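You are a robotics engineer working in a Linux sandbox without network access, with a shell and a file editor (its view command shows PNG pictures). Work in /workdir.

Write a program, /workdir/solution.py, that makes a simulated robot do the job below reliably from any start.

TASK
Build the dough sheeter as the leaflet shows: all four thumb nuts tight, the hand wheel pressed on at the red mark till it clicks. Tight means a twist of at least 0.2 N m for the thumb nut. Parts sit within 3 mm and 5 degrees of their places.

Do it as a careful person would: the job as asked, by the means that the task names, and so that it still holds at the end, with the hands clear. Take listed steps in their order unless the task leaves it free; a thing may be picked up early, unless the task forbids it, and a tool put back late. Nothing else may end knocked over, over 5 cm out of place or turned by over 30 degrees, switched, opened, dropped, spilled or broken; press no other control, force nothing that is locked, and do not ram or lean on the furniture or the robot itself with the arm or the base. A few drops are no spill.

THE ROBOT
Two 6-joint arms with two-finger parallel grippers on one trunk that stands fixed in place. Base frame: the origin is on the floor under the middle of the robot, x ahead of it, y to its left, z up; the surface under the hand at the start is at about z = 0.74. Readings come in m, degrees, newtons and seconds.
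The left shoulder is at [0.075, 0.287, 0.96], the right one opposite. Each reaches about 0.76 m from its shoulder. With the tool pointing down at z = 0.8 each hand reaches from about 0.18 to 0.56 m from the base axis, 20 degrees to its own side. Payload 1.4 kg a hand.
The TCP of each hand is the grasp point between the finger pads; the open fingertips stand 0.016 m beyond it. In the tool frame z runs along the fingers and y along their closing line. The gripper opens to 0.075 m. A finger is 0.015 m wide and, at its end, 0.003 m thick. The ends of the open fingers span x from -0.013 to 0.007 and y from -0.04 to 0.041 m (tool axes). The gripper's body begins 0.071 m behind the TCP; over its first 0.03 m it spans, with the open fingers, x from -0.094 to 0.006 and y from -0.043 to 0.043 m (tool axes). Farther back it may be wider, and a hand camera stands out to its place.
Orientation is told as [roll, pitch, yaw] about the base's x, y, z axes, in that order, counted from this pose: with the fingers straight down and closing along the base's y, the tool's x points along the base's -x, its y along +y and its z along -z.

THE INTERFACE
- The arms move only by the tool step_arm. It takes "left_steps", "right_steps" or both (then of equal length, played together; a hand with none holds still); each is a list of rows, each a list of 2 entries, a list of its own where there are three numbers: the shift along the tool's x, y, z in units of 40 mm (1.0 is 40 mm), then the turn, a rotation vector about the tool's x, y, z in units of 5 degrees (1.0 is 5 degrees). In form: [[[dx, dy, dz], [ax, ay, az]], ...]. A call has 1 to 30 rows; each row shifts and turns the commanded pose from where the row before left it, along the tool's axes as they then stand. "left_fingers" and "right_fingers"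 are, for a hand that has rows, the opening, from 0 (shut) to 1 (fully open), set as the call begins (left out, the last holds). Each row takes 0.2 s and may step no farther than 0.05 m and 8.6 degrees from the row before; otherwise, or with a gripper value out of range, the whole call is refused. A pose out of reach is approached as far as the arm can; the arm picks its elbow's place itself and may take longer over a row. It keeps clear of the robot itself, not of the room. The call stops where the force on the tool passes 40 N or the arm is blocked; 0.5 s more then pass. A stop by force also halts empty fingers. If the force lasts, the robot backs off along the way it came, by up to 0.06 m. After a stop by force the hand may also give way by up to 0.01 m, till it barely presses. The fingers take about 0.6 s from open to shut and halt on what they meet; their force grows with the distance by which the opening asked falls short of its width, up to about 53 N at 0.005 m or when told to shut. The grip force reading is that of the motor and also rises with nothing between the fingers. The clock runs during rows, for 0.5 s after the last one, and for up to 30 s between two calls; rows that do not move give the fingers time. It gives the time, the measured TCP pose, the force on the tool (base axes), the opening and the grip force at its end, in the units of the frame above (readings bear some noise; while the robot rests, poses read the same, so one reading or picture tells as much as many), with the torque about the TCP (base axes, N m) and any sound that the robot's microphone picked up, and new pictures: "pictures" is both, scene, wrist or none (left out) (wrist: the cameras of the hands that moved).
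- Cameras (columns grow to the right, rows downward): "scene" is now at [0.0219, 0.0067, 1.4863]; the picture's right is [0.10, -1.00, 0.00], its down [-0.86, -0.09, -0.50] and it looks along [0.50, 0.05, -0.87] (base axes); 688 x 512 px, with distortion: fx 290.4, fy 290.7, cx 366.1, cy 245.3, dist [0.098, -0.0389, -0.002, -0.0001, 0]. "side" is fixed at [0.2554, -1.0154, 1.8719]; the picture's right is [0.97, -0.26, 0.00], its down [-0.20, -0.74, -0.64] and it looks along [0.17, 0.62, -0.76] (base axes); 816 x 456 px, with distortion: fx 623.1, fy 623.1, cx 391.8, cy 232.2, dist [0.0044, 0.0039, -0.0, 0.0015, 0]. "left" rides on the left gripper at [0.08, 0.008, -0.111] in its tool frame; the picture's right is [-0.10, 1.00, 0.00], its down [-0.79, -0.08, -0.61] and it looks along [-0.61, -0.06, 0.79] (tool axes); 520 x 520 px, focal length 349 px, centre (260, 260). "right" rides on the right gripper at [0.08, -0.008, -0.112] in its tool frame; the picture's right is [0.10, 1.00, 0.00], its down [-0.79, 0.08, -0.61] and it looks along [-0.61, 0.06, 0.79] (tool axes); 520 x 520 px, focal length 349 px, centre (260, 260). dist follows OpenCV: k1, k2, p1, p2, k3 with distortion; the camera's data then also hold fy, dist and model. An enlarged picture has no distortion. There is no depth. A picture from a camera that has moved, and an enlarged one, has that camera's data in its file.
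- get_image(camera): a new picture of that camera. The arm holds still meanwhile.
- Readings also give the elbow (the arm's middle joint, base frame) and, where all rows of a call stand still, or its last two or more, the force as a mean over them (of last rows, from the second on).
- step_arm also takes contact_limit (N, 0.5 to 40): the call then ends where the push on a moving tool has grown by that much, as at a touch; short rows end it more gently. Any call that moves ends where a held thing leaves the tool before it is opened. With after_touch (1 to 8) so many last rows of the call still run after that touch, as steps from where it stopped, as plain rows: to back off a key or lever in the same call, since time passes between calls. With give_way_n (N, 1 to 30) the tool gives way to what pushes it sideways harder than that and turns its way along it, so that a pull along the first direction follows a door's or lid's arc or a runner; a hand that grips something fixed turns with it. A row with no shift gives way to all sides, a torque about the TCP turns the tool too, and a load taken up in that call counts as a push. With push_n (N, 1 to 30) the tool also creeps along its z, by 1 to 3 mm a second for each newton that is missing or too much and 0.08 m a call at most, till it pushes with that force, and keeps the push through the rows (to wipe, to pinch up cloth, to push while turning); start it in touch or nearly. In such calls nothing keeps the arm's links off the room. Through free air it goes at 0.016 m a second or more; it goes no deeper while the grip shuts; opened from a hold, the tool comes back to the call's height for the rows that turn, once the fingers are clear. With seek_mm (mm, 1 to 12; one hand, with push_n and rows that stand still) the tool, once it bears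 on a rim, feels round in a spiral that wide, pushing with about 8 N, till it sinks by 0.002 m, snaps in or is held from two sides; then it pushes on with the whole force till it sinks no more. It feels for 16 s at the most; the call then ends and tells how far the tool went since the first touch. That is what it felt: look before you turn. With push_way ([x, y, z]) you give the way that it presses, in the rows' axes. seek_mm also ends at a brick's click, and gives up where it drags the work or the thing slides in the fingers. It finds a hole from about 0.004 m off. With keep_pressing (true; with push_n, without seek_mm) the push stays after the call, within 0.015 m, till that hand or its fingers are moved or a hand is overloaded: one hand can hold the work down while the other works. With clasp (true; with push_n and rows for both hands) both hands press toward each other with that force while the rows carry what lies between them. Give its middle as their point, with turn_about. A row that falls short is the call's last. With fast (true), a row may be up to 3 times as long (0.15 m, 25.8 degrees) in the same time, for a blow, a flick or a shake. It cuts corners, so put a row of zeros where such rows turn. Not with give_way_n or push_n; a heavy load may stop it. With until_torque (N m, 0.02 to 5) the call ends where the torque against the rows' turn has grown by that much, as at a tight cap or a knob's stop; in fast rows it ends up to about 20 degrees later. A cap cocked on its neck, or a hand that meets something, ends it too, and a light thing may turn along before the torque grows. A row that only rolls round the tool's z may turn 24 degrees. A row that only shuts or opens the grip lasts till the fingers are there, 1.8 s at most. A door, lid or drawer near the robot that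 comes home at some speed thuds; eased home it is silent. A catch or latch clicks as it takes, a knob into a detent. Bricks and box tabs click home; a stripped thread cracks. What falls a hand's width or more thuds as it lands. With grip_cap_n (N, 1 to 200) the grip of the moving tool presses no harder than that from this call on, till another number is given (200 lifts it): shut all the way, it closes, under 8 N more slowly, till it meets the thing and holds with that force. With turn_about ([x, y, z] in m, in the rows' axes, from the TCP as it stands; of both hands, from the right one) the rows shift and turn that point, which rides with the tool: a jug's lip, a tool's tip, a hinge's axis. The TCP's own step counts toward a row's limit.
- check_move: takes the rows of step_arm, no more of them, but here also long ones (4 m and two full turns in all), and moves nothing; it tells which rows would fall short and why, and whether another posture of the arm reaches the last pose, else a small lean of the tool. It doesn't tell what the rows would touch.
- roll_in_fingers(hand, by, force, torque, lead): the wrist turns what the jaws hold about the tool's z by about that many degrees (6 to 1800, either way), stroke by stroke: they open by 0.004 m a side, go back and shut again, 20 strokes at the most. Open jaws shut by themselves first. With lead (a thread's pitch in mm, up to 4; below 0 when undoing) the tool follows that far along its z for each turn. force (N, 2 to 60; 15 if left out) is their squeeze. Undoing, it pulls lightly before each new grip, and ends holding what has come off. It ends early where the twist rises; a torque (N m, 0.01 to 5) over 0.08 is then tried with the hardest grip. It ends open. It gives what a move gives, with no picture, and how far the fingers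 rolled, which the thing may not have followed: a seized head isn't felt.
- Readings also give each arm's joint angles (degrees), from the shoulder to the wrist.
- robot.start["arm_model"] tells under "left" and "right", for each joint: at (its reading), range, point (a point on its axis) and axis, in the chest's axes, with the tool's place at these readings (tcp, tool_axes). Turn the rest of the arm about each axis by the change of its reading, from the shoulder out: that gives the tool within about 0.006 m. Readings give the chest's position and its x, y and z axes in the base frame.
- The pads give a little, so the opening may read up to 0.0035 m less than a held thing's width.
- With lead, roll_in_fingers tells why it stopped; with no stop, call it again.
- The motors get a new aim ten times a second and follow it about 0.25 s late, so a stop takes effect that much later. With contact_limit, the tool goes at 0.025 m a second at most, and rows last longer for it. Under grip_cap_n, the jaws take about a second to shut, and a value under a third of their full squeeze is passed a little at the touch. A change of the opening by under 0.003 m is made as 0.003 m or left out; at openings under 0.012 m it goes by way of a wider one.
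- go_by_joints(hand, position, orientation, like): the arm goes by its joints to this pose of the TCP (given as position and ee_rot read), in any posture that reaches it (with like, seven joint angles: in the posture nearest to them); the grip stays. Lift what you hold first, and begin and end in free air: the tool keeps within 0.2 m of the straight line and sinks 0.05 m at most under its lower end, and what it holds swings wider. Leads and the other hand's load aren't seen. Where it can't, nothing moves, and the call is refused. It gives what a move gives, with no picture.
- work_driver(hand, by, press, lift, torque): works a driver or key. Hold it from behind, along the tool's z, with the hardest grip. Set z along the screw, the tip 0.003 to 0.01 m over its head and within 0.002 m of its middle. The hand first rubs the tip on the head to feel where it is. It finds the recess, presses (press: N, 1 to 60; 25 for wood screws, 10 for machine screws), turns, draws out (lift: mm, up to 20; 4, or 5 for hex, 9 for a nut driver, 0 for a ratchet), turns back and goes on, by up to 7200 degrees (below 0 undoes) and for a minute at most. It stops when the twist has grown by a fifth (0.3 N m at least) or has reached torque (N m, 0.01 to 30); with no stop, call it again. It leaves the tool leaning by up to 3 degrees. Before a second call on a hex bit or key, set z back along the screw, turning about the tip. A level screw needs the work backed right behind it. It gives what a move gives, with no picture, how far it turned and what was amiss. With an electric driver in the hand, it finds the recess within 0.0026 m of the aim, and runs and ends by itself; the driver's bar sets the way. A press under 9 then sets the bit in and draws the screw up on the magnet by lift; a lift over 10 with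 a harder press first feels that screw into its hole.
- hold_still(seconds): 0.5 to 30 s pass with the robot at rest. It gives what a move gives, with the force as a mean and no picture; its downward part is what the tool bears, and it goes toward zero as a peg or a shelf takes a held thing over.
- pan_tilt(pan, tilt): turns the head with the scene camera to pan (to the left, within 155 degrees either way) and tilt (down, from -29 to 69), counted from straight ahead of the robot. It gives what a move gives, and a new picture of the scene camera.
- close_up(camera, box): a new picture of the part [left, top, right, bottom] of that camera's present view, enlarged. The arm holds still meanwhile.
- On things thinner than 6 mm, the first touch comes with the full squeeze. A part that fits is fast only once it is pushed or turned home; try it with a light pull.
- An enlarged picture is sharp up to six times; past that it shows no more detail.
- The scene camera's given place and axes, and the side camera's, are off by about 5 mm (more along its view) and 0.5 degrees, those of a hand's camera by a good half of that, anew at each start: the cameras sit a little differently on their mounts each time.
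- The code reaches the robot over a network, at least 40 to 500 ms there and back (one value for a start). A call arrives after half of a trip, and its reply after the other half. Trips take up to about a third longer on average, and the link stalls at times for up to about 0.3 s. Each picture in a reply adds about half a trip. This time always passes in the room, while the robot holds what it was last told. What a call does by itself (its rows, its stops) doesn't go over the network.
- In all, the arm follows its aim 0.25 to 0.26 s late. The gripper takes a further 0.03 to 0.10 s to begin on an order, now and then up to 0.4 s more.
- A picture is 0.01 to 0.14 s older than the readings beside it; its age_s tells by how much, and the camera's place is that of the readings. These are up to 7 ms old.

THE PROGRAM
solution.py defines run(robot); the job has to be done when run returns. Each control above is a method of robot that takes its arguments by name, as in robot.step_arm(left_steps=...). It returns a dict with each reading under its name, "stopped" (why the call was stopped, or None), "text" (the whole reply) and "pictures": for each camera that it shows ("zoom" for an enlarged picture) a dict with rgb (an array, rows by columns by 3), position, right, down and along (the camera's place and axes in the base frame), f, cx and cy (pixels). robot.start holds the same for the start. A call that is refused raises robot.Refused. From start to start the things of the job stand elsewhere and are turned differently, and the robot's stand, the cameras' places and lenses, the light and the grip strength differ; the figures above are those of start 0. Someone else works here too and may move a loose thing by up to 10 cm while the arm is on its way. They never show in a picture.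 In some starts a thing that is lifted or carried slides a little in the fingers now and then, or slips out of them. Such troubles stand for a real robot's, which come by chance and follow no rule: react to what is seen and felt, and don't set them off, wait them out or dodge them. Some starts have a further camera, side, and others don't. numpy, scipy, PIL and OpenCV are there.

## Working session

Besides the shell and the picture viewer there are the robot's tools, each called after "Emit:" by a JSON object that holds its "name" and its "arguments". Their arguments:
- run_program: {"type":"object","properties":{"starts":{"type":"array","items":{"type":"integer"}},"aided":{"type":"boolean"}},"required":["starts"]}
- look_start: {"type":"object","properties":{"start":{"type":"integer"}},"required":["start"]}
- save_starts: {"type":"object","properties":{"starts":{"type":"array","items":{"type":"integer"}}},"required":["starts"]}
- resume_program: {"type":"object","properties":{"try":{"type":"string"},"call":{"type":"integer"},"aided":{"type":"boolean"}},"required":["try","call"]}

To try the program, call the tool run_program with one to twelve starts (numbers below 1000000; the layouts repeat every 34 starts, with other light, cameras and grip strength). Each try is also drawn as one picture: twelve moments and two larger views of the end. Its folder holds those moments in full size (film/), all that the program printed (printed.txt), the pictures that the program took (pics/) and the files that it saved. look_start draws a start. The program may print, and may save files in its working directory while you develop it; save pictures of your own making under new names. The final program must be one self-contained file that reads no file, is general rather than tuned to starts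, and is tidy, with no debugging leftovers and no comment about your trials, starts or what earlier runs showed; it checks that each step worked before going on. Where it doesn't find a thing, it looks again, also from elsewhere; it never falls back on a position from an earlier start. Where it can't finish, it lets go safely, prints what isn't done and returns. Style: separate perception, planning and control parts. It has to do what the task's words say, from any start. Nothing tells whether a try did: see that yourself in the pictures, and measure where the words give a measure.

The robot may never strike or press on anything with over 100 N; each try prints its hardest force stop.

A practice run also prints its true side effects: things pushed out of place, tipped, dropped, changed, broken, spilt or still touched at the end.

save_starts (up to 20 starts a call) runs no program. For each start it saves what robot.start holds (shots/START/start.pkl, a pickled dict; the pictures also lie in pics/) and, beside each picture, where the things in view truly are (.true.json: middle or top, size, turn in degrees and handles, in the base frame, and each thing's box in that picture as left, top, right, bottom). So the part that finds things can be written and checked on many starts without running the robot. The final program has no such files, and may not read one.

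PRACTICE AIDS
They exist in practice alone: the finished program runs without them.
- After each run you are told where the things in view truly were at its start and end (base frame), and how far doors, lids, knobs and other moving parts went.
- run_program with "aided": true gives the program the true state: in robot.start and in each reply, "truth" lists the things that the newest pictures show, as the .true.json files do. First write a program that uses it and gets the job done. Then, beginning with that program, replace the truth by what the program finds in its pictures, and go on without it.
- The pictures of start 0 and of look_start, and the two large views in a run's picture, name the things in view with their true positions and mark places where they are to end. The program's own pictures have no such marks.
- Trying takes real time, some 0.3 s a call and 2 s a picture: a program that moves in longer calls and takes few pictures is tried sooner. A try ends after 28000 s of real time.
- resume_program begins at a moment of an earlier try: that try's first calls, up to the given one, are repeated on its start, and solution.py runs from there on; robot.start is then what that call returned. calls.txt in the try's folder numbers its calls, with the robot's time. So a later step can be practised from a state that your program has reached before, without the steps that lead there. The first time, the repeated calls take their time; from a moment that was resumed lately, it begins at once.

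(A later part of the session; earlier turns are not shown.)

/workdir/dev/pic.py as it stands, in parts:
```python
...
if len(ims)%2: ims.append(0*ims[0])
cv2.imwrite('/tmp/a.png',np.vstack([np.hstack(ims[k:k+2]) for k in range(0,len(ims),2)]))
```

Emit:
{"name": "run_program", "arguments": {"starts": [20,21,22,23,24,25,26,27,28,29]}}

```text
start 20: the program ran to its end; ended at 1909 s after 1036 calls; force stops 0; side effects: none; picture: runs/044_start20/film.png
truly, at the start (base frame, m): sheeter base middle [0.491, 0.033, 0.804], turned -85.0 degrees; bearing block middle [0.425, -0.258, 0.758], turned -147.0 degrees; bearing block middle [0.387, -0.349, 0.758], turned -91.0 degrees; bearing block middle [0.413, -0.167, 0.758], turned -86.0 degrees; bearing block middle [0.432, -0.452, 0.758], turned 93.0 degrees; gap spacer middle [0.591, -0.423, 0.744], turned 115.0 degrees; clamp bar middle [0.342, -0.491, 0.748], turned 172.0 degrees; dough board middle [0.7, 0.094, 0.749], turned -93.0 degrees; gap spacer middle [0.574, -0.278, 0.744], turned -86.0 degrees; clamp bar middle [0.531, -0.2, 0.748], turned -87.0 degrees; dough board middle [0.652, -0.094, 0.749], turned -90.0 degrees; plain roller middle [0.5, 0.294, 0.766], turned -90.0 degrees; drive roller middle [0.514, 0.216, 0.766], turned -90.0 degrees; roller guard middle [0.457, 0.455, 0.754], turned 43.0 degrees; thumb nut middle [0.346, 0.161, 0.747], turned -89.0 degrees; thumb nut middle [0.357, 0.034, 0.747], turned -110.0 degrees
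truly, at the end (base frame, m): sheeter base middle [0.491, 0.033, 0.804], turned -85.0 degrees; bearing block middle [0.481, 0.138, 0.77], turned -85.0 degrees; bearing block middle [0.481, 0.138, 0.814], turned -85.0 degrees; bearing block middle [0.499, -0.072, 0.77], turned -85.0 degrees; bearing block middle [0.499, -0.072, 0.814], turned 95.0 degrees; gap spacer middle [0.499, -0.072, 0.792], turned 95.0 degrees; clamp bar middle [0.5, -0.071, 0.84], turned -85.0 degrees; dough board middle [0.435, 0.027, 0.801], turned 95.0 degrees; gap spacer middle [0.481, 0.137, 0.792], turned -85.0 degrees; clamp bar middle [0.481, 0.137, 0.84], turned -84.0 degrees; dough board middle [0.546, 0.037, 0.801], turned -85.0 degrees; plain roller middle [0.491, 0.032, 0.78], turned -175.0 degrees; drive roller middle [0.491, 0.02, 0.824], turned -175.0 degrees; roller guard middle [0.49, 0.034, 0.862], turned -85.0 degrees; thumb nut middle [0.51, 0.14, 0.859], turned 92.0 degrees; thumb nut middle [0.454, 0.135, 0.859], turned 47.0 degrees
lower bearing block at the red mark: the part slipped out of the fingers
roller guard: a pose is out of reach
The sheeter is built.

start 21: the program ran to its end; ended at 1296 s after 757 calls; force stops 0; side effects: none; picture: runs/044_start21/film.png
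truly, at the start (base frame, m): sheeter base middle [0.389, 0.037, 0.804], turned -87.0 degrees; bearing block middle [0.322, -0.219, 0.758], turned -108.0 degrees; bearing block middle [0.419, -0.142, 0.758], turned 105.0 degrees; bearing block middle [0.319, -0.345, 0.758], turned 44.0 degrees; bearing block middle [0.314, -0.494, 0.758], turned -155.0 degrees; gap spacer middle [0.421, -0.255, 0.744], turned -152.0 degrees; clamp bar middle [0.528, -0.317, 0.748], turned -32.0 degrees; dough board middle [0.558, 0.065, 0.749], turned 74.0 degrees; gap spacer middle [0.648, -0.144, 0.744], turned 11.0 degrees; clamp bar middle [0.524, -0.422, 0.748], turned 42.0 degrees; dough board middle [0.55, -0.125, 0.749], turned -90.0 degrees; plain roller middle [0.485, 0.323, 0.766], turned -106.0 degrees; drive roller middle [0.477, 0.244, 0.766], turned -106.0 degrees; roller guard middle [0.432, 0.516, 0.754], turned 27.0 degrees; thumb nut middle [0.222, 0.196, 0.747], turned -138.0 degrees; thumb nut middle [0.255, 0.066, 0.747], turned 79.0 degrees
truly, at the end (base frame, m): sheeter base middle [0.389, 0.037, 0.804], turned -87.0 degrees; bearing block middle [0.395, -0.069, 0.814], turned -87.0 degrees; bearing block middle [0.384, 0.142, 0.814], turned 93.0 degrees; bearing block middle [0.395, -0.069, 0.77], turned 93.0 degrees; bearing block middle [0.384, 0.142, 0.77], turned -87.0 degrees; gap spacer middle [0.383, 0.142, 0.792], turned -87.0 degrees; clamp bar middle [0.383, 0.142, 0.84], turned -87.0 degrees; dough board middle [0.333, 0.034, 0.801], turned 93.0 degrees; gap spacer middle [0.394, -0.068, 0.792], turned 93.0 degrees; clamp bar middle [0.394, -0.068, 0.84], turned 94.0 degrees; dough board middle [0.445, 0.039, 0.801], turned -87.0 degrees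; plain roller middle [0.39, 0.038, 0.78], turned -177.0 degrees; drive roller middle [0.39, 0.024, 0.824], turned -177.0 degrees; roller guard middle [0.39, 0.038, 0.862], turned -87.0 degrees; thumb nut middle [0.412, 0.143, 0.859], turned -150.0 degrees; thumb nut middle [0.356, 0.14, 0.859], turned 136.0 degrees
The sheeter is built.

start 22: the program ran to its end; ended at 1994 s after 948 calls; force stops 0; side effects: none; picture: runs/044_start22/film.png
truly, at the start (base frame, m): sheeter base middle [0.513, 0.076, 0.804], turned -91.0 degrees; bearing block middle [0.433, -0.114, 0.758], turned 173.0 degrees; bearing block middle [0.356, -0.156, 0.758], turned 141.0 degrees; bearing block middle [0.427, -0.321, 0.758], turned 147.0 degrees; bearing block middle [0.344, -0.445, 0.758], turned 159.0 degrees; gap spacer middle [0.552, -0.142, 0.744], turned -41.0 degrees; clamp bar middle [0.579, -0.213, 0.748], turned -90.0 degrees; dough board middle [0.661, 0.129, 0.749], turned -89.0 degrees; gap spacer middle [0.603, -0.415, 0.744], turned -171.0 degrees; clamp bar middle [0.498, -0.264, 0.748], turned -172.0 degrees; dough board middle [0.672, -0.1, 0.749], turned -92.0 degrees; plain roller middle [0.493, 0.346, 0.766], turned -91.0 degrees; drive roller middle [0.507, 0.268, 0.766], turned -91.0 degrees; roller guard middle [0.701, 0.485, 0.754], turned 150.0 degrees; thumb nut middle [0.344, 0.153, 0.747], turned -35.0 degrees; thumb nut middle [0.381, 0.024, 0.747], turned 122.0 degrees
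truly, at the end (base frame, m): sheeter base middle [0.513, 0.076, 0.804], turned -91.0 degrees; bearing block middle [0.515, 0.182, 0.77], turned -91.0 degrees; bearing block middle [0.515, 0.182, 0.814], turned -91.0 degrees; bearing block middle [0.512, -0.029, 0.814], turned 89.0 degrees; bearing block middle [0.512, -0.029, 0.77], turned -91.0 degrees; gap spacer middle [0.515, 0.181, 0.792], turned -91.0 degrees; clamp bar middle [0.511, -0.029, 0.84], turned -91.0 degrees; dough board middle [0.457, 0.076, 0.801], turned -91.0 degrees; gap spacer middle [0.512, -0.029, 0.792], turned -91.0 degrees; clamp bar middle [0.515, 0.181, 0.84], turned 89.0 degrees; dough board middle [0.569, 0.075, 0.801], turned -91.0 degrees; plain roller middle [0.514, 0.076, 0.78], turned 179.0 degrees; drive roller middle [0.513, 0.063, 0.824], turned 179.0 degrees; roller guard middle [0.513, 0.075, 0.862], turned 89.0 degrees; thumb nut middle [0.543, 0.181, 0.859], turned -35.0 degrees; thumb nut middle [0.487, 0.182, 0.859], turned -45.0 degrees
lower bearing block away from the red mark: the part slipped out of the fingers
far dough board: the part is not where it was
The sheeter is built.

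start 23: the program ran to its end; ended at 1289 s after 758 calls; force stops 0; side effects: none; picture: runs/044_start23/film.png
truly, at the start (base frame, m): sheeter base middle [0.403, 0.188, 0.804], turned -95.0 degrees; bearing block middle [0.352, -0.161, 0.758], turned -89.0 degrees; bearing block middle [0.242, -0.111, 0.758], turned -6.0 degrees; bearing block middle [0.332, -0.071, 0.758], turned -149.0 degrees; bearing block middle [0.289, -0.31, 0.758], turned -179.0 degrees; gap spacer middle [0.422, -0.018, 0.744], turned -15.0 degrees; clamp bar middle [0.566, -0.176, 0.748], turned 108.0 degrees; dough board middle [0.56, 0.232, 0.749], turned -96.0 degrees; gap spacer middle [0.526, -0.265, 0.744], turned 28.0 degrees; clamp bar middle [0.422, -0.247, 0.748], turned 99.0 degrees; dough board middle [0.573, 0.024, 0.749], turned -90.0 degrees; plain roller middle [0.406, 0.481, 0.766], turned -80.0 degrees; drive roller middle [0.434, 0.407, 0.766], turned -80.0 degrees; roller guard middle [0.368, 0.606, 0.754], turned 8.0 degrees; thumb nut middle [0.267, 0.278, 0.747], turned 152.0 degrees; thumb nut middle [0.248, 0.213, 0.747], turned 151.0 degrees
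truly, at the end (base frame, m): sheeter base middle [0.403, 0.188, 0.804], turned -95.0 degrees; bearing block middle [0.411, 0.293, 0.814], turned -95.0 degrees; bearing block middle [0.393, 0.083, 0.814], turned 85.0 degrees; bearing block middle [0.412, 0.293, 0.77], turned -95.0 degrees; bearing block middle [0.393, 0.083, 0.77], turned -95.0 degrees; gap spacer middle [0.412, 0.293, 0.792], turned 85.0 degrees; clamp bar middle [0.394, 0.084, 0.84], turned 85.0 degrees; dough board middle [0.458, 0.184, 0.801], turned -95.0 degrees; gap spacer middle [0.393, 0.083, 0.792], turned 85.0 degrees; clamp bar middle [0.412, 0.293, 0.84], turned 85.0 degrees; dough board middle [0.347, 0.194, 0.801], turned -95.0 degrees; plain roller middle [0.402, 0.188, 0.78], turned 175.0 degrees; drive roller middle [0.401, 0.175, 0.824], turned 175.0 degrees; roller guard middle [0.402, 0.189, 0.862], turned 85.0 degrees; thumb nut middle [0.366, 0.086, 0.859], turned 26.0 degrees; thumb nut middle [0.384, 0.295, 0.859], turned 36.0 degrees
thumb nut 4: stopped in row 8 (left hand): the held thing left the tool; the commanded pose is now the measured one
The sheeter is built.

start 24: the program ran to its end; ended at 1917 s after 1058 calls; force stops 0; side effects: none; picture: runs/044_start24/film.png
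truly, at the start (base frame, m): sheeter base middle [0.51, 0.074, 0.804], turned -90.0 degrees; bearing block middle [0.42, -0.146, 0.758], turned 159.0 degrees; bearing block middle [0.379, -0.245, 0.758], turned -74.0 degrees; bearing block middle [0.578, -0.185, 0.758], turned 80.0 degrees; bearing block middle [0.501, -0.27, 0.758], turned -97.0 degrees; gap spacer middle [0.508, -0.402, 0.744], turned 153.0 degrees; clamp bar middle [0.394, -0.335, 0.748], turned -66.0 degrees; dough board middle [0.661, 0.098, 0.749], turned -94.0 degrees; gap spacer middle [0.749, -0.164, 0.744], turned 15.0 degrees; clamp bar middle [0.374, -0.447, 0.748], turned 54.0 degrees; dough board middle [0.564, -0.108, 0.749], turned 5.0 degrees; plain roller middle [0.441, 0.334, 0.766], turned -92.0 degrees; drive roller middle [0.453, 0.256, 0.766], turned -92.0 degrees; roller guard middle [0.517, 0.53, 0.754], turned -20.0 degrees; thumb nut middle [0.382, 0.186, 0.747], turned 131.0 degrees; thumb nut middle [0.326, 0.032, 0.747], turned -136.0 degrees
truly, at the end (base frame, m): sheeter base middle [0.51, 0.074, 0.804], turned -90.0 degrees; bearing block middle [0.509, 0.179, 0.77], turned 90.0 degrees; bearing block middle [0.509, 0.18, 0.814], turned 90.0 degrees; bearing block middle [0.511, -0.031, 0.77], turned 90.0 degrees; bearing block middle [0.511, -0.031, 0.814], turned -90.0 degrees; gap spacer middle [0.509, 0.179, 0.792], turned -90.0 degrees; clamp bar middle [0.509, 0.179, 0.84], turned -90.0 degrees; dough board middle [0.454, 0.073, 0.801], turned -90.0 degrees; gap spacer middle [0.511, -0.031, 0.792], turned 90.0 degrees; clamp bar middle [0.511, -0.031, 0.84], turned 90.0 degrees; dough board middle [0.567, 0.074, 0.801], turned -90.0 degrees; plain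 roller middle [0.511, 0.075, 0.78], turned -180.0 degrees; drive roller middle [0.51, 0.061, 0.824], turned -180.0 degrees; roller guard middle [0.509, 0.074, 0.862], turned -90.0 degrees; thumb nut middle [0.481, 0.179, 0.859], turned 23.0 degrees; thumb nut middle [0.483, -0.031, 0.859], turned -165.0 degrees
gap spacer at the red mark: a pose is out of reach
gap spacer at the red mark: a pose is out of reach
The sheeter is built.

start 25: the program ran to its end; ended at 1467 s after 826 calls; force stops 0; side effects: none; picture: runs/044_start25/film.png
truly, at the start (base frame, m): sheeter base middle [0.403, 0.022, 0.804], turned -88.0 degrees; bearing block middle [0.466, -0.394, 0.758], turned -142.0 degrees; bearing block middle [0.272, -0.192, 0.758], turned -71.0 degrees; bearing block middle [0.327, -0.361, 0.758], turned 179.0 degrees; bearing block middle [0.27, -0.455, 0.758], turned -77.0 degrees; gap spacer middle [0.397, -0.173, 0.744], turned -42.0 degrees; clamp bar middle [0.419, -0.495, 0.748], turned 13.0 degrees; dough board middle [0.573, 0.085, 0.749], turned -100.0 degrees; gap spacer middle [0.46, -0.327, 0.744], turned -90.0 degrees; clamp bar middle [0.344, -0.273, 0.748], turned -116.0 degrees; dough board middle [0.558, -0.115, 0.749], turned -93.0 degrees; plain roller middle [0.448, 0.301, 0.766], turned -86.0 degrees; drive roller middle [0.468, 0.225, 0.766], turned -86.0 degrees; roller guard middle [0.366, 0.47, 0.754], turned 176.0 degrees; thumb nut middle [0.248, 0.257, 0.747], turned 48.0 degrees; thumb nut middle [0.267, 0.146, 0.747], turned 159.0 degrees
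truly, at the end (base frame, m): sheeter base middle [0.403, 0.022, 0.804], turned -88.0 degrees; bearing block middle [0.399, 0.127, 0.77], turned -88.0 degrees; bearing block middle [0.407, -0.083, 0.814], turned -88.0 degrees; bearing block middle [0.408, -0.083, 0.77], turned -88.0 degrees; bearing block middle [0.398, 0.127, 0.814], turned -88.0 degrees; gap spacer middle [0.399, 0.127, 0.792], turned -88.0 degrees; clamp bar middle [0.399, 0.127, 0.84], turned 92.0 degrees; dough board middle [0.347, 0.019, 0.801], turned 92.0 degrees; gap spacer middle [0.408, -0.083, 0.792], turned -88.0 degrees; clamp bar middle [0.407, -0.083, 0.84], turned -88.0 degrees; dough board middle [0.459, 0.024, 0.801], turned -88.0 degrees; plain roller middle [0.404, 0.023, 0.78], turned -178.0 degrees; drive roller middle [0.404, 0.009, 0.824], turned -177.0 degrees; roller guard middle [0.403, 0.022, 0.862], turned 92.0 degrees; thumb nut middle [0.427, 0.128, 0.859], turned -70.0 degrees; thumb nut middle [0.436, -0.082, 0.859], turned -124.0 degrees
lower bearing block away from the red mark: the part is not where it was
The sheeter is built.

start 26: the program ran to its end; ended at 1516 s after 867 calls; force stops 0; side effects: none; picture: runs/044_start26/film.png
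truly, at the start (base frame, m): sheeter base middle [0.455, 0.188, 0.804], turned -86.0 degrees; bearing block middle [0.328, -0.023, 0.758], turned -150.0 degrees; bearing block middle [0.395, -0.205, 0.758], turned -119.0 degrees; bearing block middle [0.34, -0.336, 0.758], turned -46.0 degrees; bearing block middle [0.641, -0.294, 0.758], turned 132.0 degrees; gap spacer middle [0.519, -0.004, 0.744], turned 145.0 degrees; clamp bar middle [0.33, -0.114, 0.748], turned -60.0 degrees; dough board middle [0.615, 0.238, 0.749], turned -92.0 degrees; gap spacer middle [0.442, -0.305, 0.744], turned -95.0 degrees; clamp bar middle [0.477, -0.191, 0.748], turned -21.0 degrees; dough board middle [0.663, 0.036, 0.749], turned -92.0 degrees; plain roller middle [0.488, 0.475, 0.766], turned -105.0 degrees; drive roller middle [0.482, 0.396, 0.766], turned -105.0 degrees; roller guard middle [0.482, 0.644, 0.754], turned 166.0 degrees; thumb nut middle [0.299, 0.391, 0.747], turned 13.0 degrees; thumb nut middle [0.3, 0.269, 0.747], turned -73.0 degrees
truly, at the end (base frame, m): sheeter base middle [0.455, 0.189, 0.804], turned -86.0 degrees; bearing block middle [0.446, 0.294, 0.77], turned -86.0 degrees; bearing block middle [0.446, 0.294, 0.814], turned -86.0 degrees; bearing block middle [0.462, 0.083, 0.77], turned -86.0 degrees; bearing block middle [0.463, 0.083, 0.814], turned 94.0 degrees; gap spacer middle [0.463, 0.084, 0.792], turned 95.0 degrees; clamp bar middle [0.447, 0.293, 0.84], turned 94.0 degrees; dough board middle [0.51, 0.193, 0.801], turned -86.0 degrees; gap spacer middle [0.447, 0.293, 0.792], turned -85.0 degrees; clamp bar middle [0.463, 0.084, 0.84], turned -86.0 degrees; dough board middle [0.399, 0.184, 0.801], turned 95.0 degrees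; plain roller middle [0.454, 0.189, 0.78], turned 4.0 degrees; drive roller middle [0.456, 0.176, 0.824], turned -175.0 degrees; roller guard middle [0.454, 0.189, 0.862], turned 94.0 degrees; thumb nut middle [0.491, 0.086, 0.859], turned 57.0 degrees; thumb nut middle [0.419, 0.291, 0.859], turned 163.0 degrees
thumb nut 4: stopped in row 7 (left hand): the held thing left the tool; the commanded pose is now the measured one
The sheeter is built.

start 27: the program ran to its end; ended at 1775 s after 963 calls; force stops 0; side effects: none; picture: runs/044_start27/film.png
truly, at the start (base frame, m): sheeter base middle [0.5, 0.07, 0.804], turned -90.0 degrees; bearing block middle [0.47, -0.395, 0.758], turned 96.0 degrees; bearing block middle [0.352, -0.13, 0.758], turned -5.0 degrees; bearing block middle [0.428, -0.195, 0.758], turned -19.0 degrees; bearing block middle [0.364, -0.361, 0.758], turned -53.0 degrees; gap spacer middle [0.659, -0.225, 0.744], turned -29.0 degrees; clamp bar middle [0.516, -0.086, 0.748], turned 89.0 degrees; dough board middle [0.652, 0.135, 0.749], turned -94.0 degrees; gap spacer middle [0.523, -0.175, 0.744], turned 157.0 degrees; clamp bar middle [0.473, -0.318, 0.748], turned 74.0 degrees; dough board middle [0.652, -0.072, 0.749], turned -85.0 degrees; plain roller middle [0.508, 0.374, 0.766], turned -91.0 degrees; drive roller middle [0.52, 0.296, 0.766], turned -91.0 degrees; roller guard middle [0.503, 0.546, 0.754], turned 43.0 degrees; thumb nut middle [0.306, 0.222, 0.747], turned 152.0 degrees; thumb nut middle [0.348, 0.157, 0.747], turned -12.0 degrees
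truly, at the end (base frame, m): sheeter base middle [0.5, 0.07, 0.804], turned -90.0 degrees; bearing block middle [0.5, -0.035, 0.814], turned 90.0 degrees; bearing block middle [0.501, 0.176, 0.77], turned 90.0 degrees; bearing block middle [0.5, 0.176, 0.814], turned -90.0 degrees; bearing block middle [0.5, -0.035, 0.77], turned -90.0 degrees; gap spacer middle [0.5, -0.035, 0.792], turned -90.0 degrees; clamp bar middle [0.5, -0.034, 0.84], turned 90.0 degrees; dough board middle [0.556, 0.071, 0.801], turned -90.0 degrees; gap spacer middle [0.5, 0.175, 0.792], turned -90.0 degrees; clamp bar middle [0.5, 0.175, 0.84], turned 90.0 degrees; dough board middle [0.444, 0.069, 0.801], turned 90.0 degrees; plain roller middle [0.5, 0.071, 0.78], turned 180.0 degrees; drive roller middle [0.5, 0.057, 0.824], turned -180.0 degrees; roller guard middle [0.499, 0.071, 0.862], turned -90.0 degrees; thumb nut middle [0.528, 0.175, 0.859], turned -148.0 degrees; thumb nut middle [0.472, 0.175, 0.859], turned -29.0 degrees
lower bearing block away from the red mark: the part is not where it was
The sheeter is built.

start 28: the program ran to its end; ended at 1648 s after 989 calls; force stops 0; side effects: none; picture: runs/044_start28/film.png
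truly, at the start (base frame, m): sheeter base middle [0.504, 0.142, 0.804], turned -89.0 degrees; bearing block middle [0.341, -0.13, 0.758], turned -168.0 degrees; bearing block middle [0.617, -0.371, 0.758], turned 95.0 degrees; bearing block middle [0.445, -0.037, 0.758], turned -109.0 degrees; bearing block middle [0.417, -0.328, 0.758], turned 97.0 degrees; gap spacer middle [0.67, -0.24, 0.744], turned -2.0 degrees; clamp bar middle [0.415, -0.175, 0.748], turned -152.0 degrees; dough board middle [0.65, 0.185, 0.749], turned -90.0 degrees; gap spacer middle [0.391, -0.391, 0.744], turned 86.0 degrees; clamp bar middle [0.531, -0.115, 0.748], turned 83.0 degrees; dough board middle [0.643, -0.039, 0.749], turned -91.0 degrees; plain roller middle [0.484, 0.406, 0.766], turned -93.0 degrees; drive roller middle [0.495, 0.328, 0.766], turned -93.0 degrees; roller guard middle [0.505, 0.583, 0.754], turned -31.0 degrees; thumb nut middle [0.374, 0.171, 0.747], turned -155.0 degrees; thumb nut middle [0.351, 0.26, 0.747], turned -15.0 degrees
truly, at the end (base frame, m): sheeter base middle [0.504, 0.142, 0.804], turned -89.0 degrees; bearing block middle [0.503, 0.248, 0.814], turned -89.0 degrees; bearing block middle [0.506, 0.037, 0.814], turned 91.0 degrees; bearing block middle [0.503, 0.248, 0.77], turned -89.0 degrees; bearing block middle [0.506, 0.037, 0.77], turned 91.0 degrees; gap spacer middle [0.506, 0.037, 0.792], turned -89.0 degrees; clamp bar middle [0.503, 0.248, 0.84], turned -89.0 degrees; dough board middle [0.449, 0.141, 0.801], turned -89.0 degrees; gap spacer middle [0.503, 0.247, 0.792], turned 91.0 degrees; clamp bar middle [0.506, 0.037, 0.84], turned 91.0 degrees; dough board middle [0.561, 0.143, 0.801], turned -89.0 degrees; plain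 roller middle [0.505, 0.141, 0.78], turned 1.0 degrees; drive roller middle [0.505, 0.129, 0.824], turned -179.0 degrees; roller guard middle [0.503, 0.142, 0.862], turned -89.0 degrees; thumb nut middle [0.534, 0.038, 0.859], turned 168.0 degrees; thumb nut middle [0.475, 0.247, 0.859], turned -4.0 degrees
lower bearing block at the red mark: the part is not where it was
upper bearing block away from the red mark: the part is not seen in its seat
The sheeter is built.

start 29: the program ran to its end; ended at 1446 s after 768 calls; force stops 0; side effects: none; picture: runs/044_start29/film.png
truly, at the start (base frame, m): sheeter base middle [0.408, 0.03, 0.804], turned -92.0 degrees; bearing block middle [0.435, -0.467, 0.758], turned -1.0 degrees; bearing block middle [0.319, -0.373, 0.758], turned -5.0 degrees; bearing block middle [0.538, -0.428, 0.758], turned 157.0 degrees; bearing block middle [0.325, -0.179, 0.758], turned -162.0 degrees; gap spacer middle [0.418, -0.163, 0.744], turned 105.0 degrees; clamp bar middle [0.3, -0.525, 0.748], turned -125.0 degrees; dough board middle [0.598, 0.052, 0.749], turned -86.0 degrees; gap spacer middle [0.321, -0.284, 0.744], turned -79.0 degrees; clamp bar middle [0.43, -0.353, 0.748], turned 24.0 degrees; dough board middle [0.577, -0.143, 0.749], turned -104.0 degrees; plain roller middle [0.399, 0.31, 0.766], turned -89.0 degrees; drive roller middle [0.414, 0.232, 0.766], turned -89.0 degrees; roller guard middle [0.46, 0.484, 0.754], turned -88.0 degrees; thumb nut middle [0.242, 0.14, 0.747], turned -12.0 degrees; thumb nut middle [0.282, 0.085, 0.747], turned -166.0 degrees
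truly, at the end (base frame, m): sheeter base middle [0.408, 0.03, 0.804], turned -92.0 degrees; bearing block middle [0.405, -0.076, 0.814], turned 88.0 degrees; bearing block middle [0.405, -0.076, 0.77], turned 88.0 degrees; bearing block middle [0.412, 0.135, 0.814], turned 88.0 degrees; bearing block middle [0.412, 0.135, 0.77], turned -92.0 degrees; gap spacer middle [0.412, 0.135, 0.792], turned 88.0 degrees; clamp bar middle [0.405, -0.075, 0.84], turned -91.0 degrees; dough board middle [0.352, 0.031, 0.801], turned 88.0 degrees; gap spacer middle [0.404, -0.075, 0.792], turned -92.0 degrees; clamp bar middle [0.411, 0.135, 0.84], turned 88.0 degrees; dough board middle [0.464, 0.028, 0.801], turned -92.0 degrees; plain roller middle [0.408, 0.03, 0.78], turned 178.0 degrees; drive roller middle [0.408, 0.016, 0.824], turned 178.0 degrees; roller guard middle [0.407, 0.029, 0.862], turned 88.0 degrees; thumb nut middle [0.44, 0.134, 0.859], turned -17.0 degrees; thumb nut middle [0.384, 0.135, 0.859], turned -128.0 degrees
The sheeter is built.
```

```bash
cd /workdir; ls runs/044_start20 runs/044_start20/film | head -50; python3 -c "
from PIL import Image
print(Image.open('runs/044_start20/film.png').size)"; tail -5 runs/044_start20/calls.txt | cut -c1-300; cat runs/044_start20/printed.txt | tail -20 | cut -c1-400
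```

```text
runs/044_start20:
calls.txt
film
film.png
pics
printed.txt
solution.py

runs/044_start20/film:
00_0s.png
01_61s.png
02_120s.png
03_198s.png
04_308s.png
05_429s.png
06_677s.png
07_937s.png
08_1160s.png
09_1356s.png
10_1669s.png
11_1909s.png
(1280, 1000)
1032 1899.4 s step_arm
1033 1901.2 s step_arm
1034 1901.4 s get_image
1035 1904.0 s step_arm
1036 1909.0 s step_arm
lower bearing block at the red mark: the part slipped out of the fingers
roller guard: a pose is out of reach
The sheeter is built.
```

View /workdir/runs/044_start20/film.png

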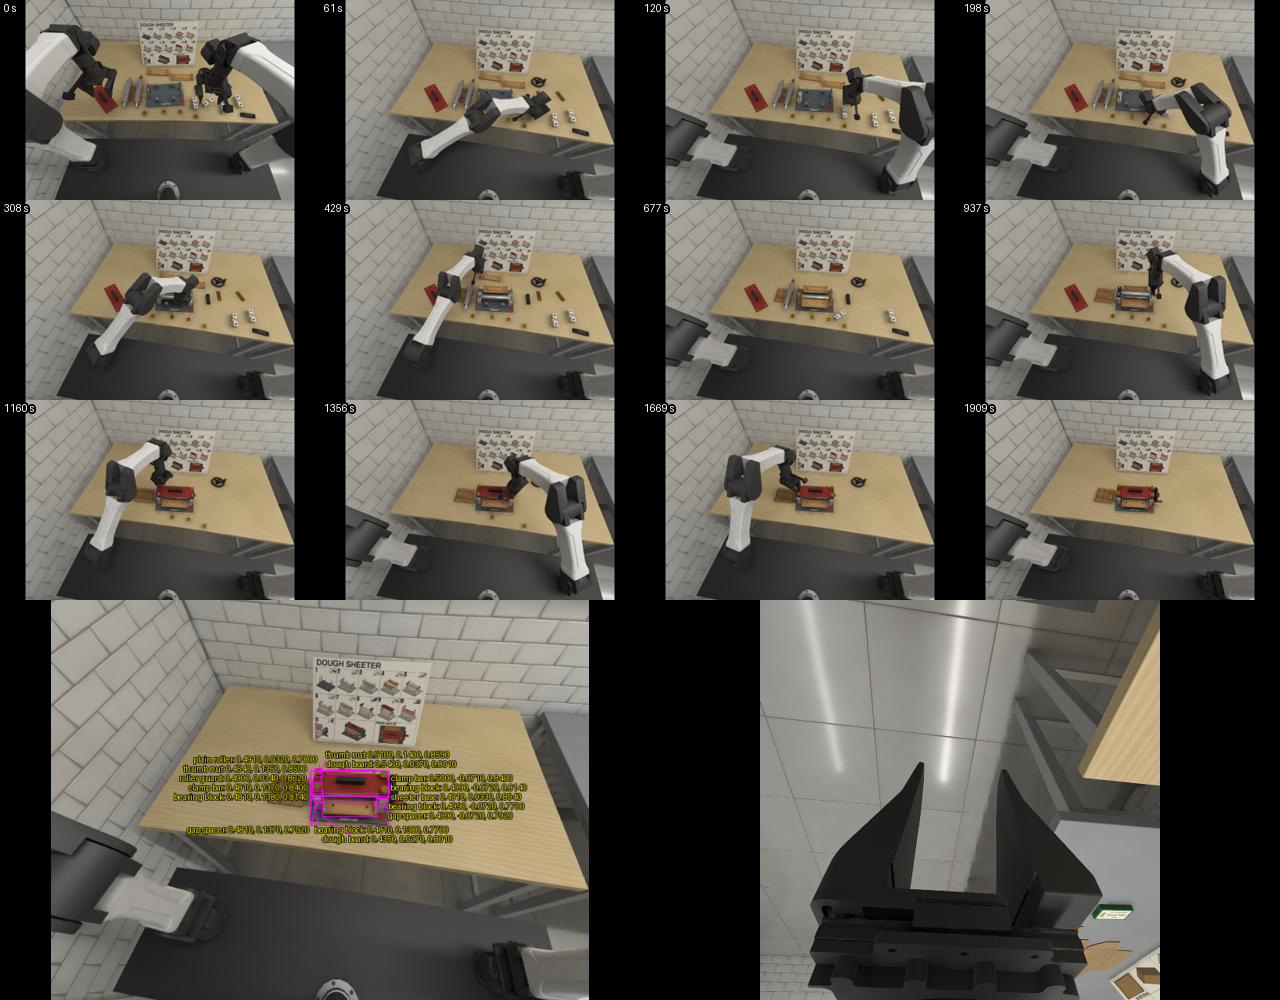

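```bash
cd /workdir; ls runs/044_start20/pics | tail -8; ls runs/044_start20/pics | wc -l; python3 - <<'E'
import glob,cv2,numpy as np
tiles=[]
for s in range(20,30):
    f=sorted(glob.glob(f'runs/044_start{s}/film/*.png'))[-1]
    im=cv2.imread(f)
    hsv=cv2.cvtColor(im,cv2.COLOR_BGR2HSV)
    m=((hsv[...,0]<8)|(hsv[...,0]>172))&(hsv[...,1]>130)&(hsv[...,2]>50)
    n,l,st,c=cv2.connectedComponentsWithStats(cv2.morphologyEx(m.astype(np.uint8),cv2.MORPH_CLOSE,np.ones((5,5),np.uint8)))
    k=1+np.argmax(st[1:,4]);x,y=c[k].astype(int)
    t=cv2.resize(im[max(y-45,0):y+65,x-80:x+80],(640,440),interpolation=cv2.INTER_CUBIC)
    cv2.putText(t,str(s),(5,25),0,0.9,(255,255,255),2)
    tiles.append(t)
tiles+= [tiles[0]*0]*2
cv2.imwrite('/tmp/a.png',np.vstack([np.hstack(tiles[i:i+3]) for i in range(0,12,3)]))
print(im.shape)
E
```

```text
989_left.json
989_left.png
992_left.json
992_left.png
995_left.json
995_left.png
998_left.json
998_left.png
648
(400, 640, 3)
```

View /tmp/a.png

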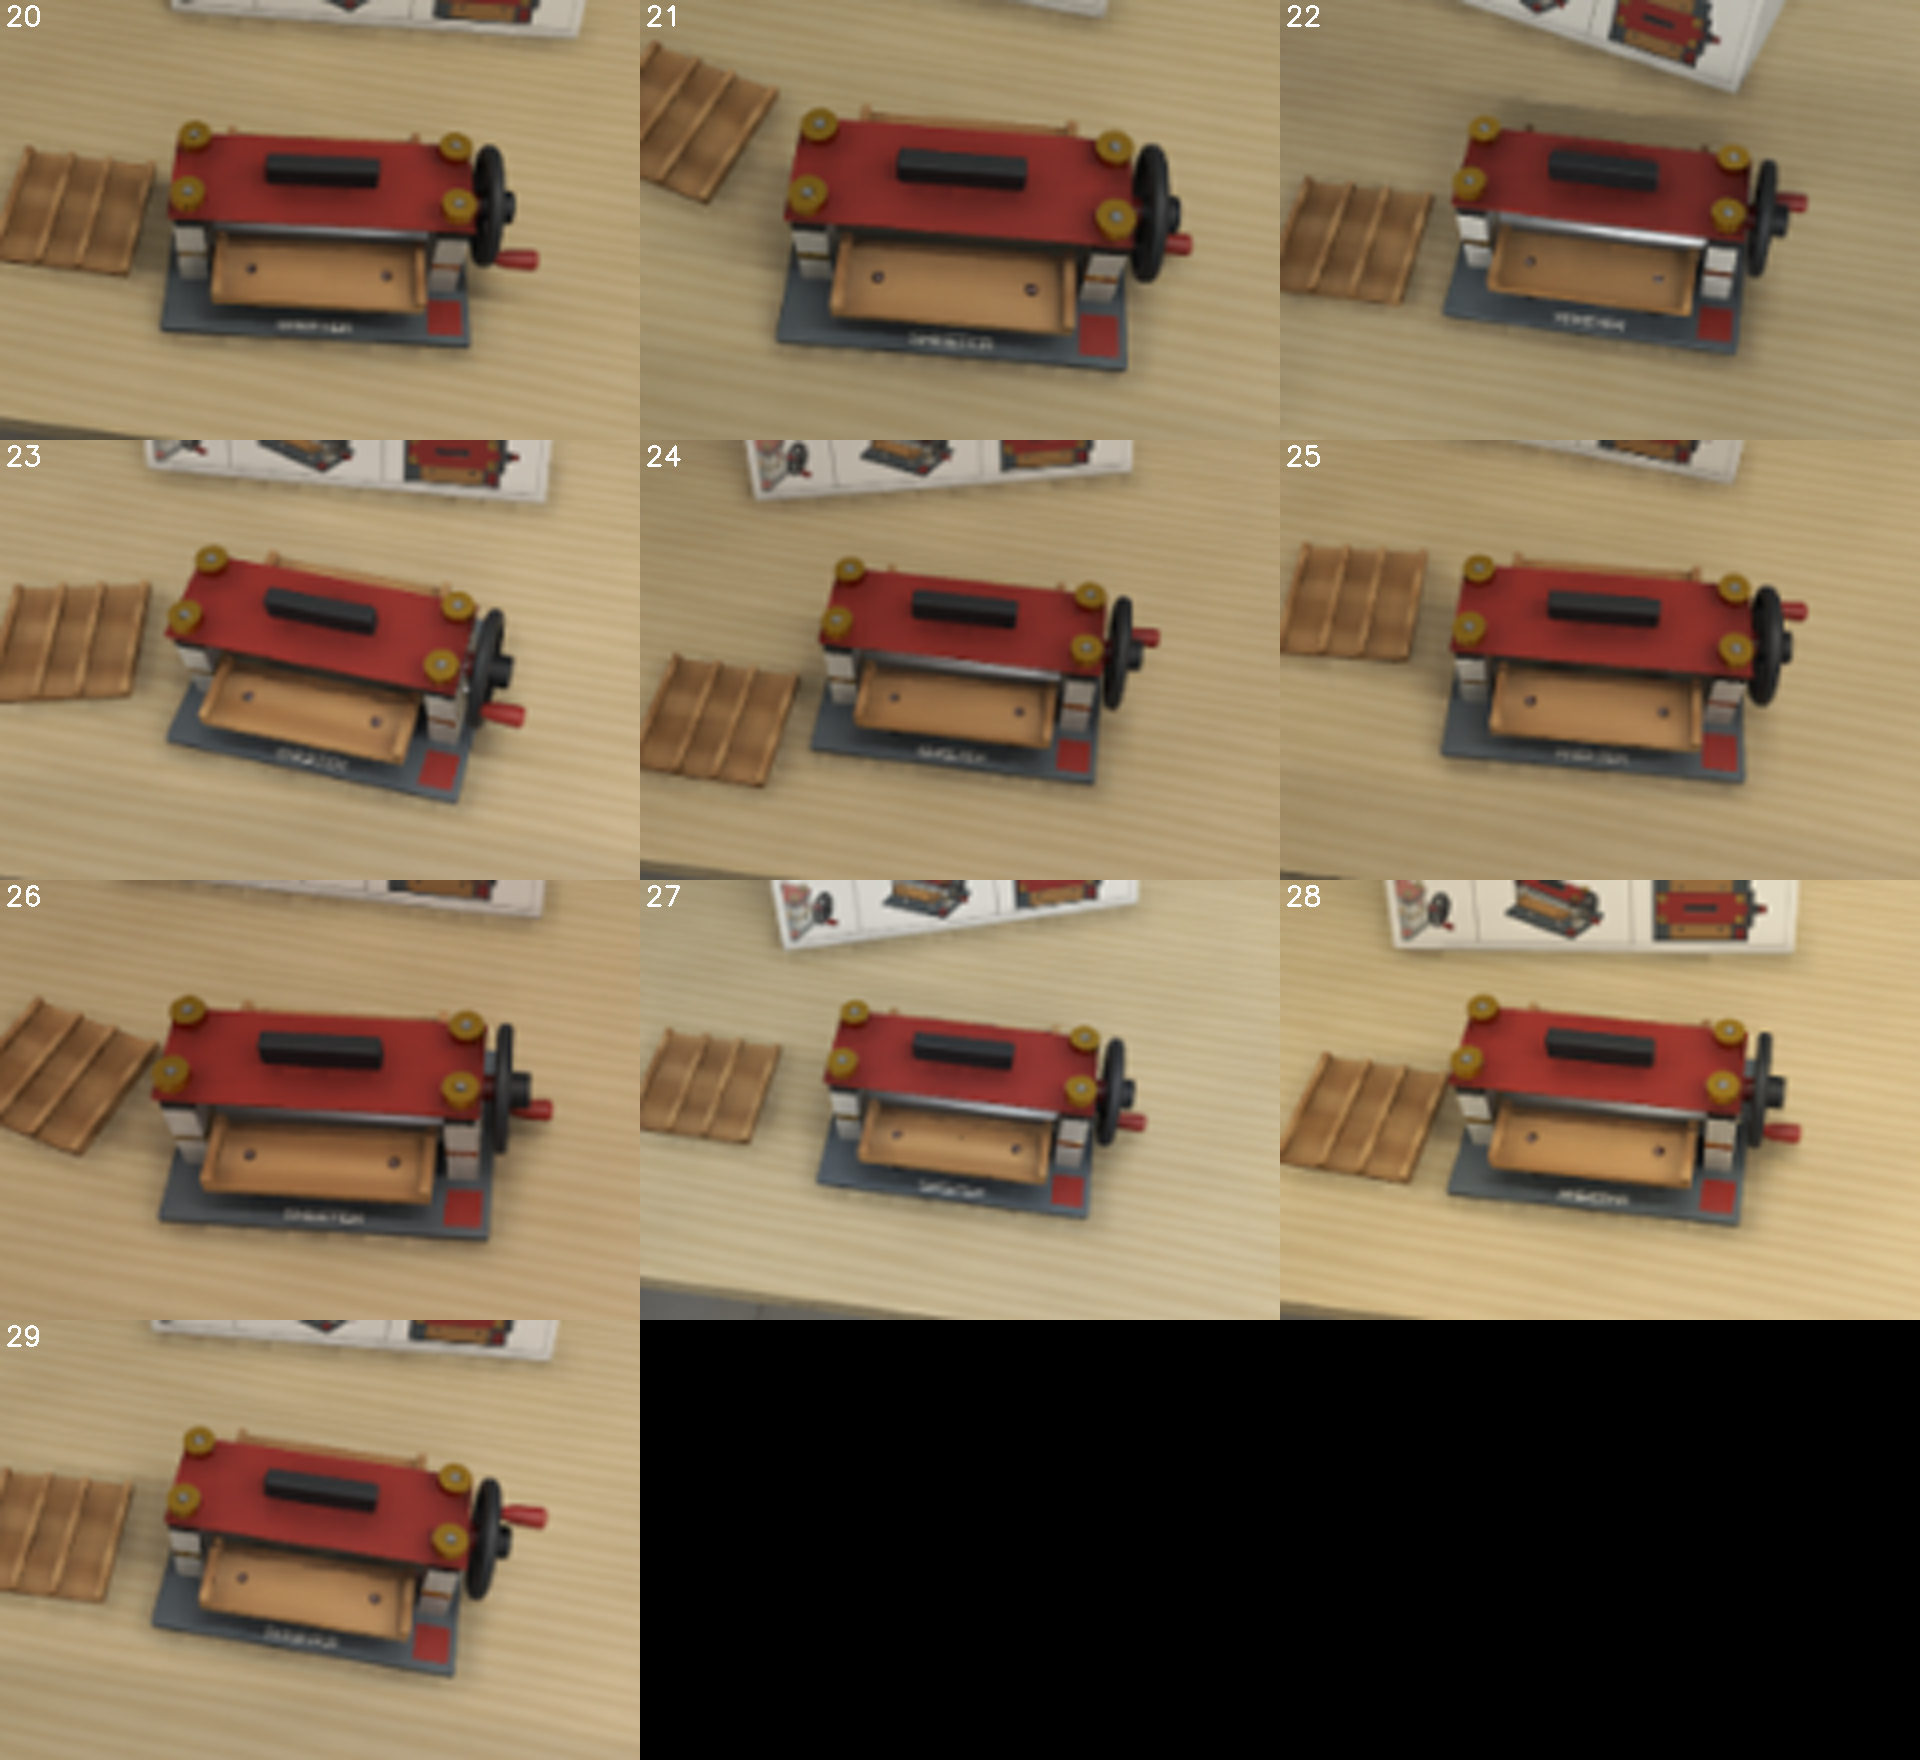

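```bash
cd /workdir; for s in 20 23 26; do echo == $s; awk '{print $4}' runs/044_start$s/calls.txt | sort | uniq -c; done; head -5 runs/044_start23/calls.txt; python3 - <<'E'
import glob,cv2,numpy as np,os,re
tiles=[]
for s in range(20,30):
    fs=sorted(glob.glob(f'runs/044_start{s}/pics/*.png'),key=lambda f:int(os.path.basename(f).split('_')[0]))
    print(s,[os.path.basename(f) for f in fs[-3:]])
    im=cv2.imread(fs[-1]); t=cv2.resize(im,(480,480))
    cv2.putText(t,str(s),(5,25),0,0.9,(255,255,255),2)
    tiles.append(t)
tiles+= [tiles[0]*0]*2
cv2.imwrite('/tmp/a.png',np.vstack([np.hstack(tiles[i:i+4]) for i in range(0,12,4)]))
E
```

```text
== 20
     68 close_up
    251 get_image
      1 pan_tilt
    716 step_arm
== 23
     46 close_up
    202 get_image
      1 pan_tilt
    509 step_arm
== 26
     43 close_up
    216 get_image
      1 pan_tilt
    607 step_arm
1 4.5 s step_arm
2 9.1 s step_arm
3 10.3 s pan_tilt
4 10.5 s close_up
5 10.6 s close_up
20 ['1077_right.png', '1089_right.png', '1094_right.png']
21 ['796_right.png', '805_right.png', '810_right.png']
22 ['988_right.png', '999_right.png', '1004_right.png']
23 ['796_right.png', '805_right.png', '810_right.png']
24 ['1098_right.png', '1110_right.png', '1115_right.png']
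25 ['864_right.png', '874_right.png', '879_right.png']
26 ['903_right.png', '917_right.png', '921_right.png']
27 ['998_right.png', '1011_right.png', '1016_right.png']
28 ['1026_right.png', '1038_right.png', '1043_right.png']
29 ['807_right.png', '816_right.png', '821_right.png']
```

View /tmp/a.png

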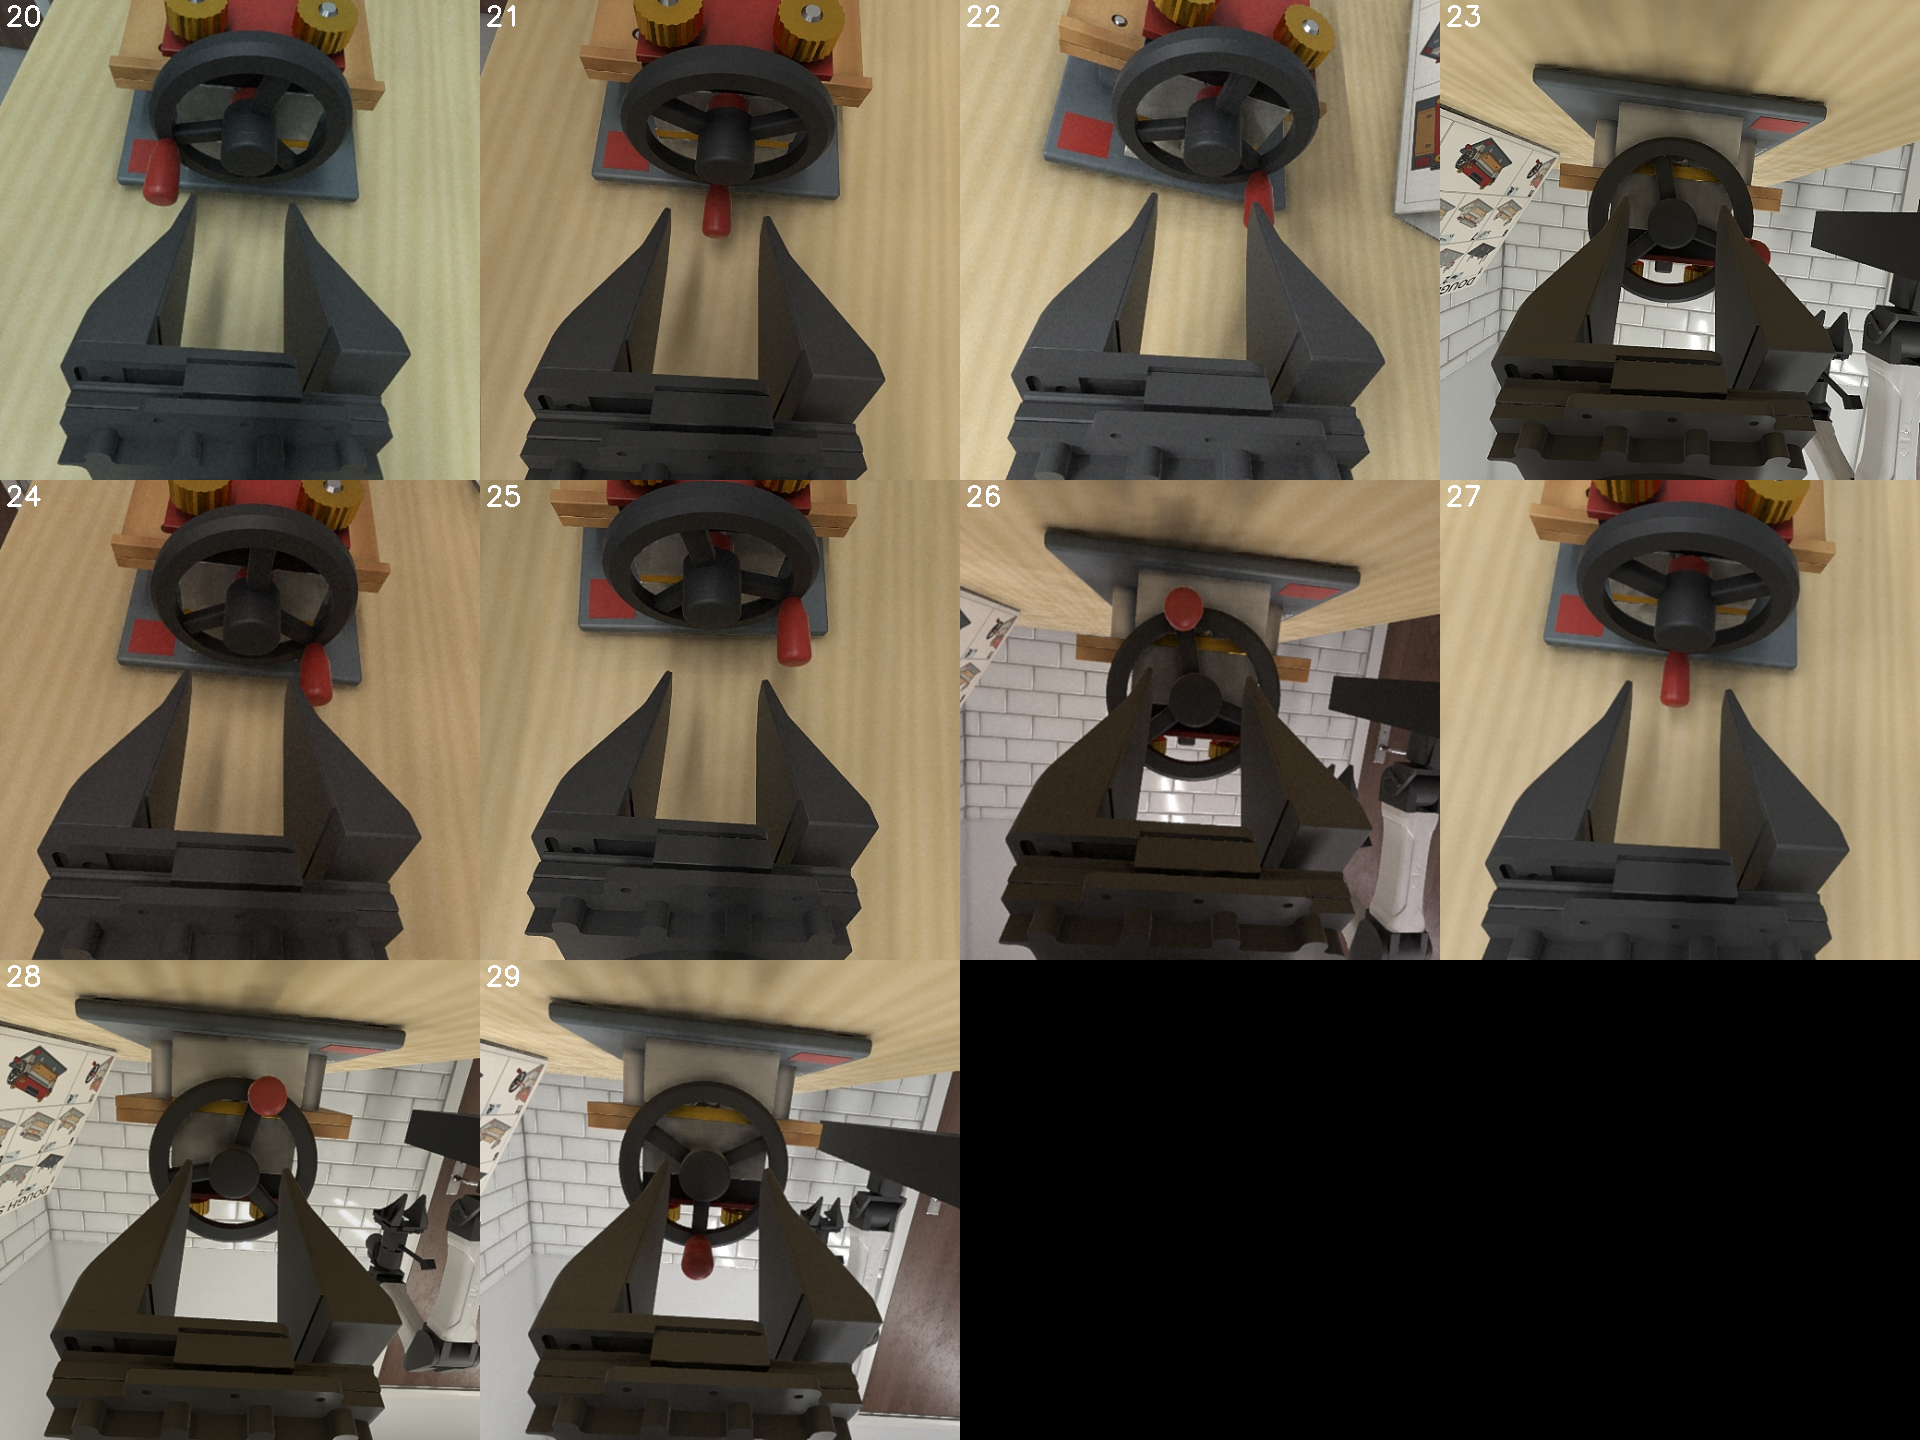

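```bash
cd /workdir; python3 - <<'E'
import glob,cv2,numpy as np,os,re
rows=[]
for s in range(20,30):
    calls=[l.split() for l in open(f'runs/044_start{s}/calls.txt')]
    fs=sorted(glob.glob(f'runs/044_start{s}/pics/*.png'),key=lambda f:int(os.path.basename(f).split('_')[0]))
    nums=[int(os.path.basename(f).split('_')[0]) for f in fs]
    gaps=[(nums[i]-nums[i-1],i) for i in range(1,len(nums)) if nums[i]-nums[i-1]>=20]
    print(s,[(g,nums[i]) for g,i in gaps])
E
```

```text
20 [(40, 805), (49, 887), (51, 967), (39, 1039)]
21 [(40, 568), (38, 632), (35, 706), (35, 776)]
22 [(48, 722), (49, 800), (56, 893), (34, 956)]
23 [(39, 537), (38, 608), (37, 680), (27, 739)]
24 [(43, 841), (52, 923), (60, 1008), (35, 1074)]
25 [(36, 619), (34, 685), (35, 767), (36, 832)]
26 [(38, 605), (40, 693), (46, 778), (29, 846)]
27 [(56, 694), (52, 784), (56, 900), (36, 965)]
28 [(50, 741), (53, 834), (56, 936), (36, 999)]
29 [(39, 583), (38, 648), (39, 714), (38, 781)]
```

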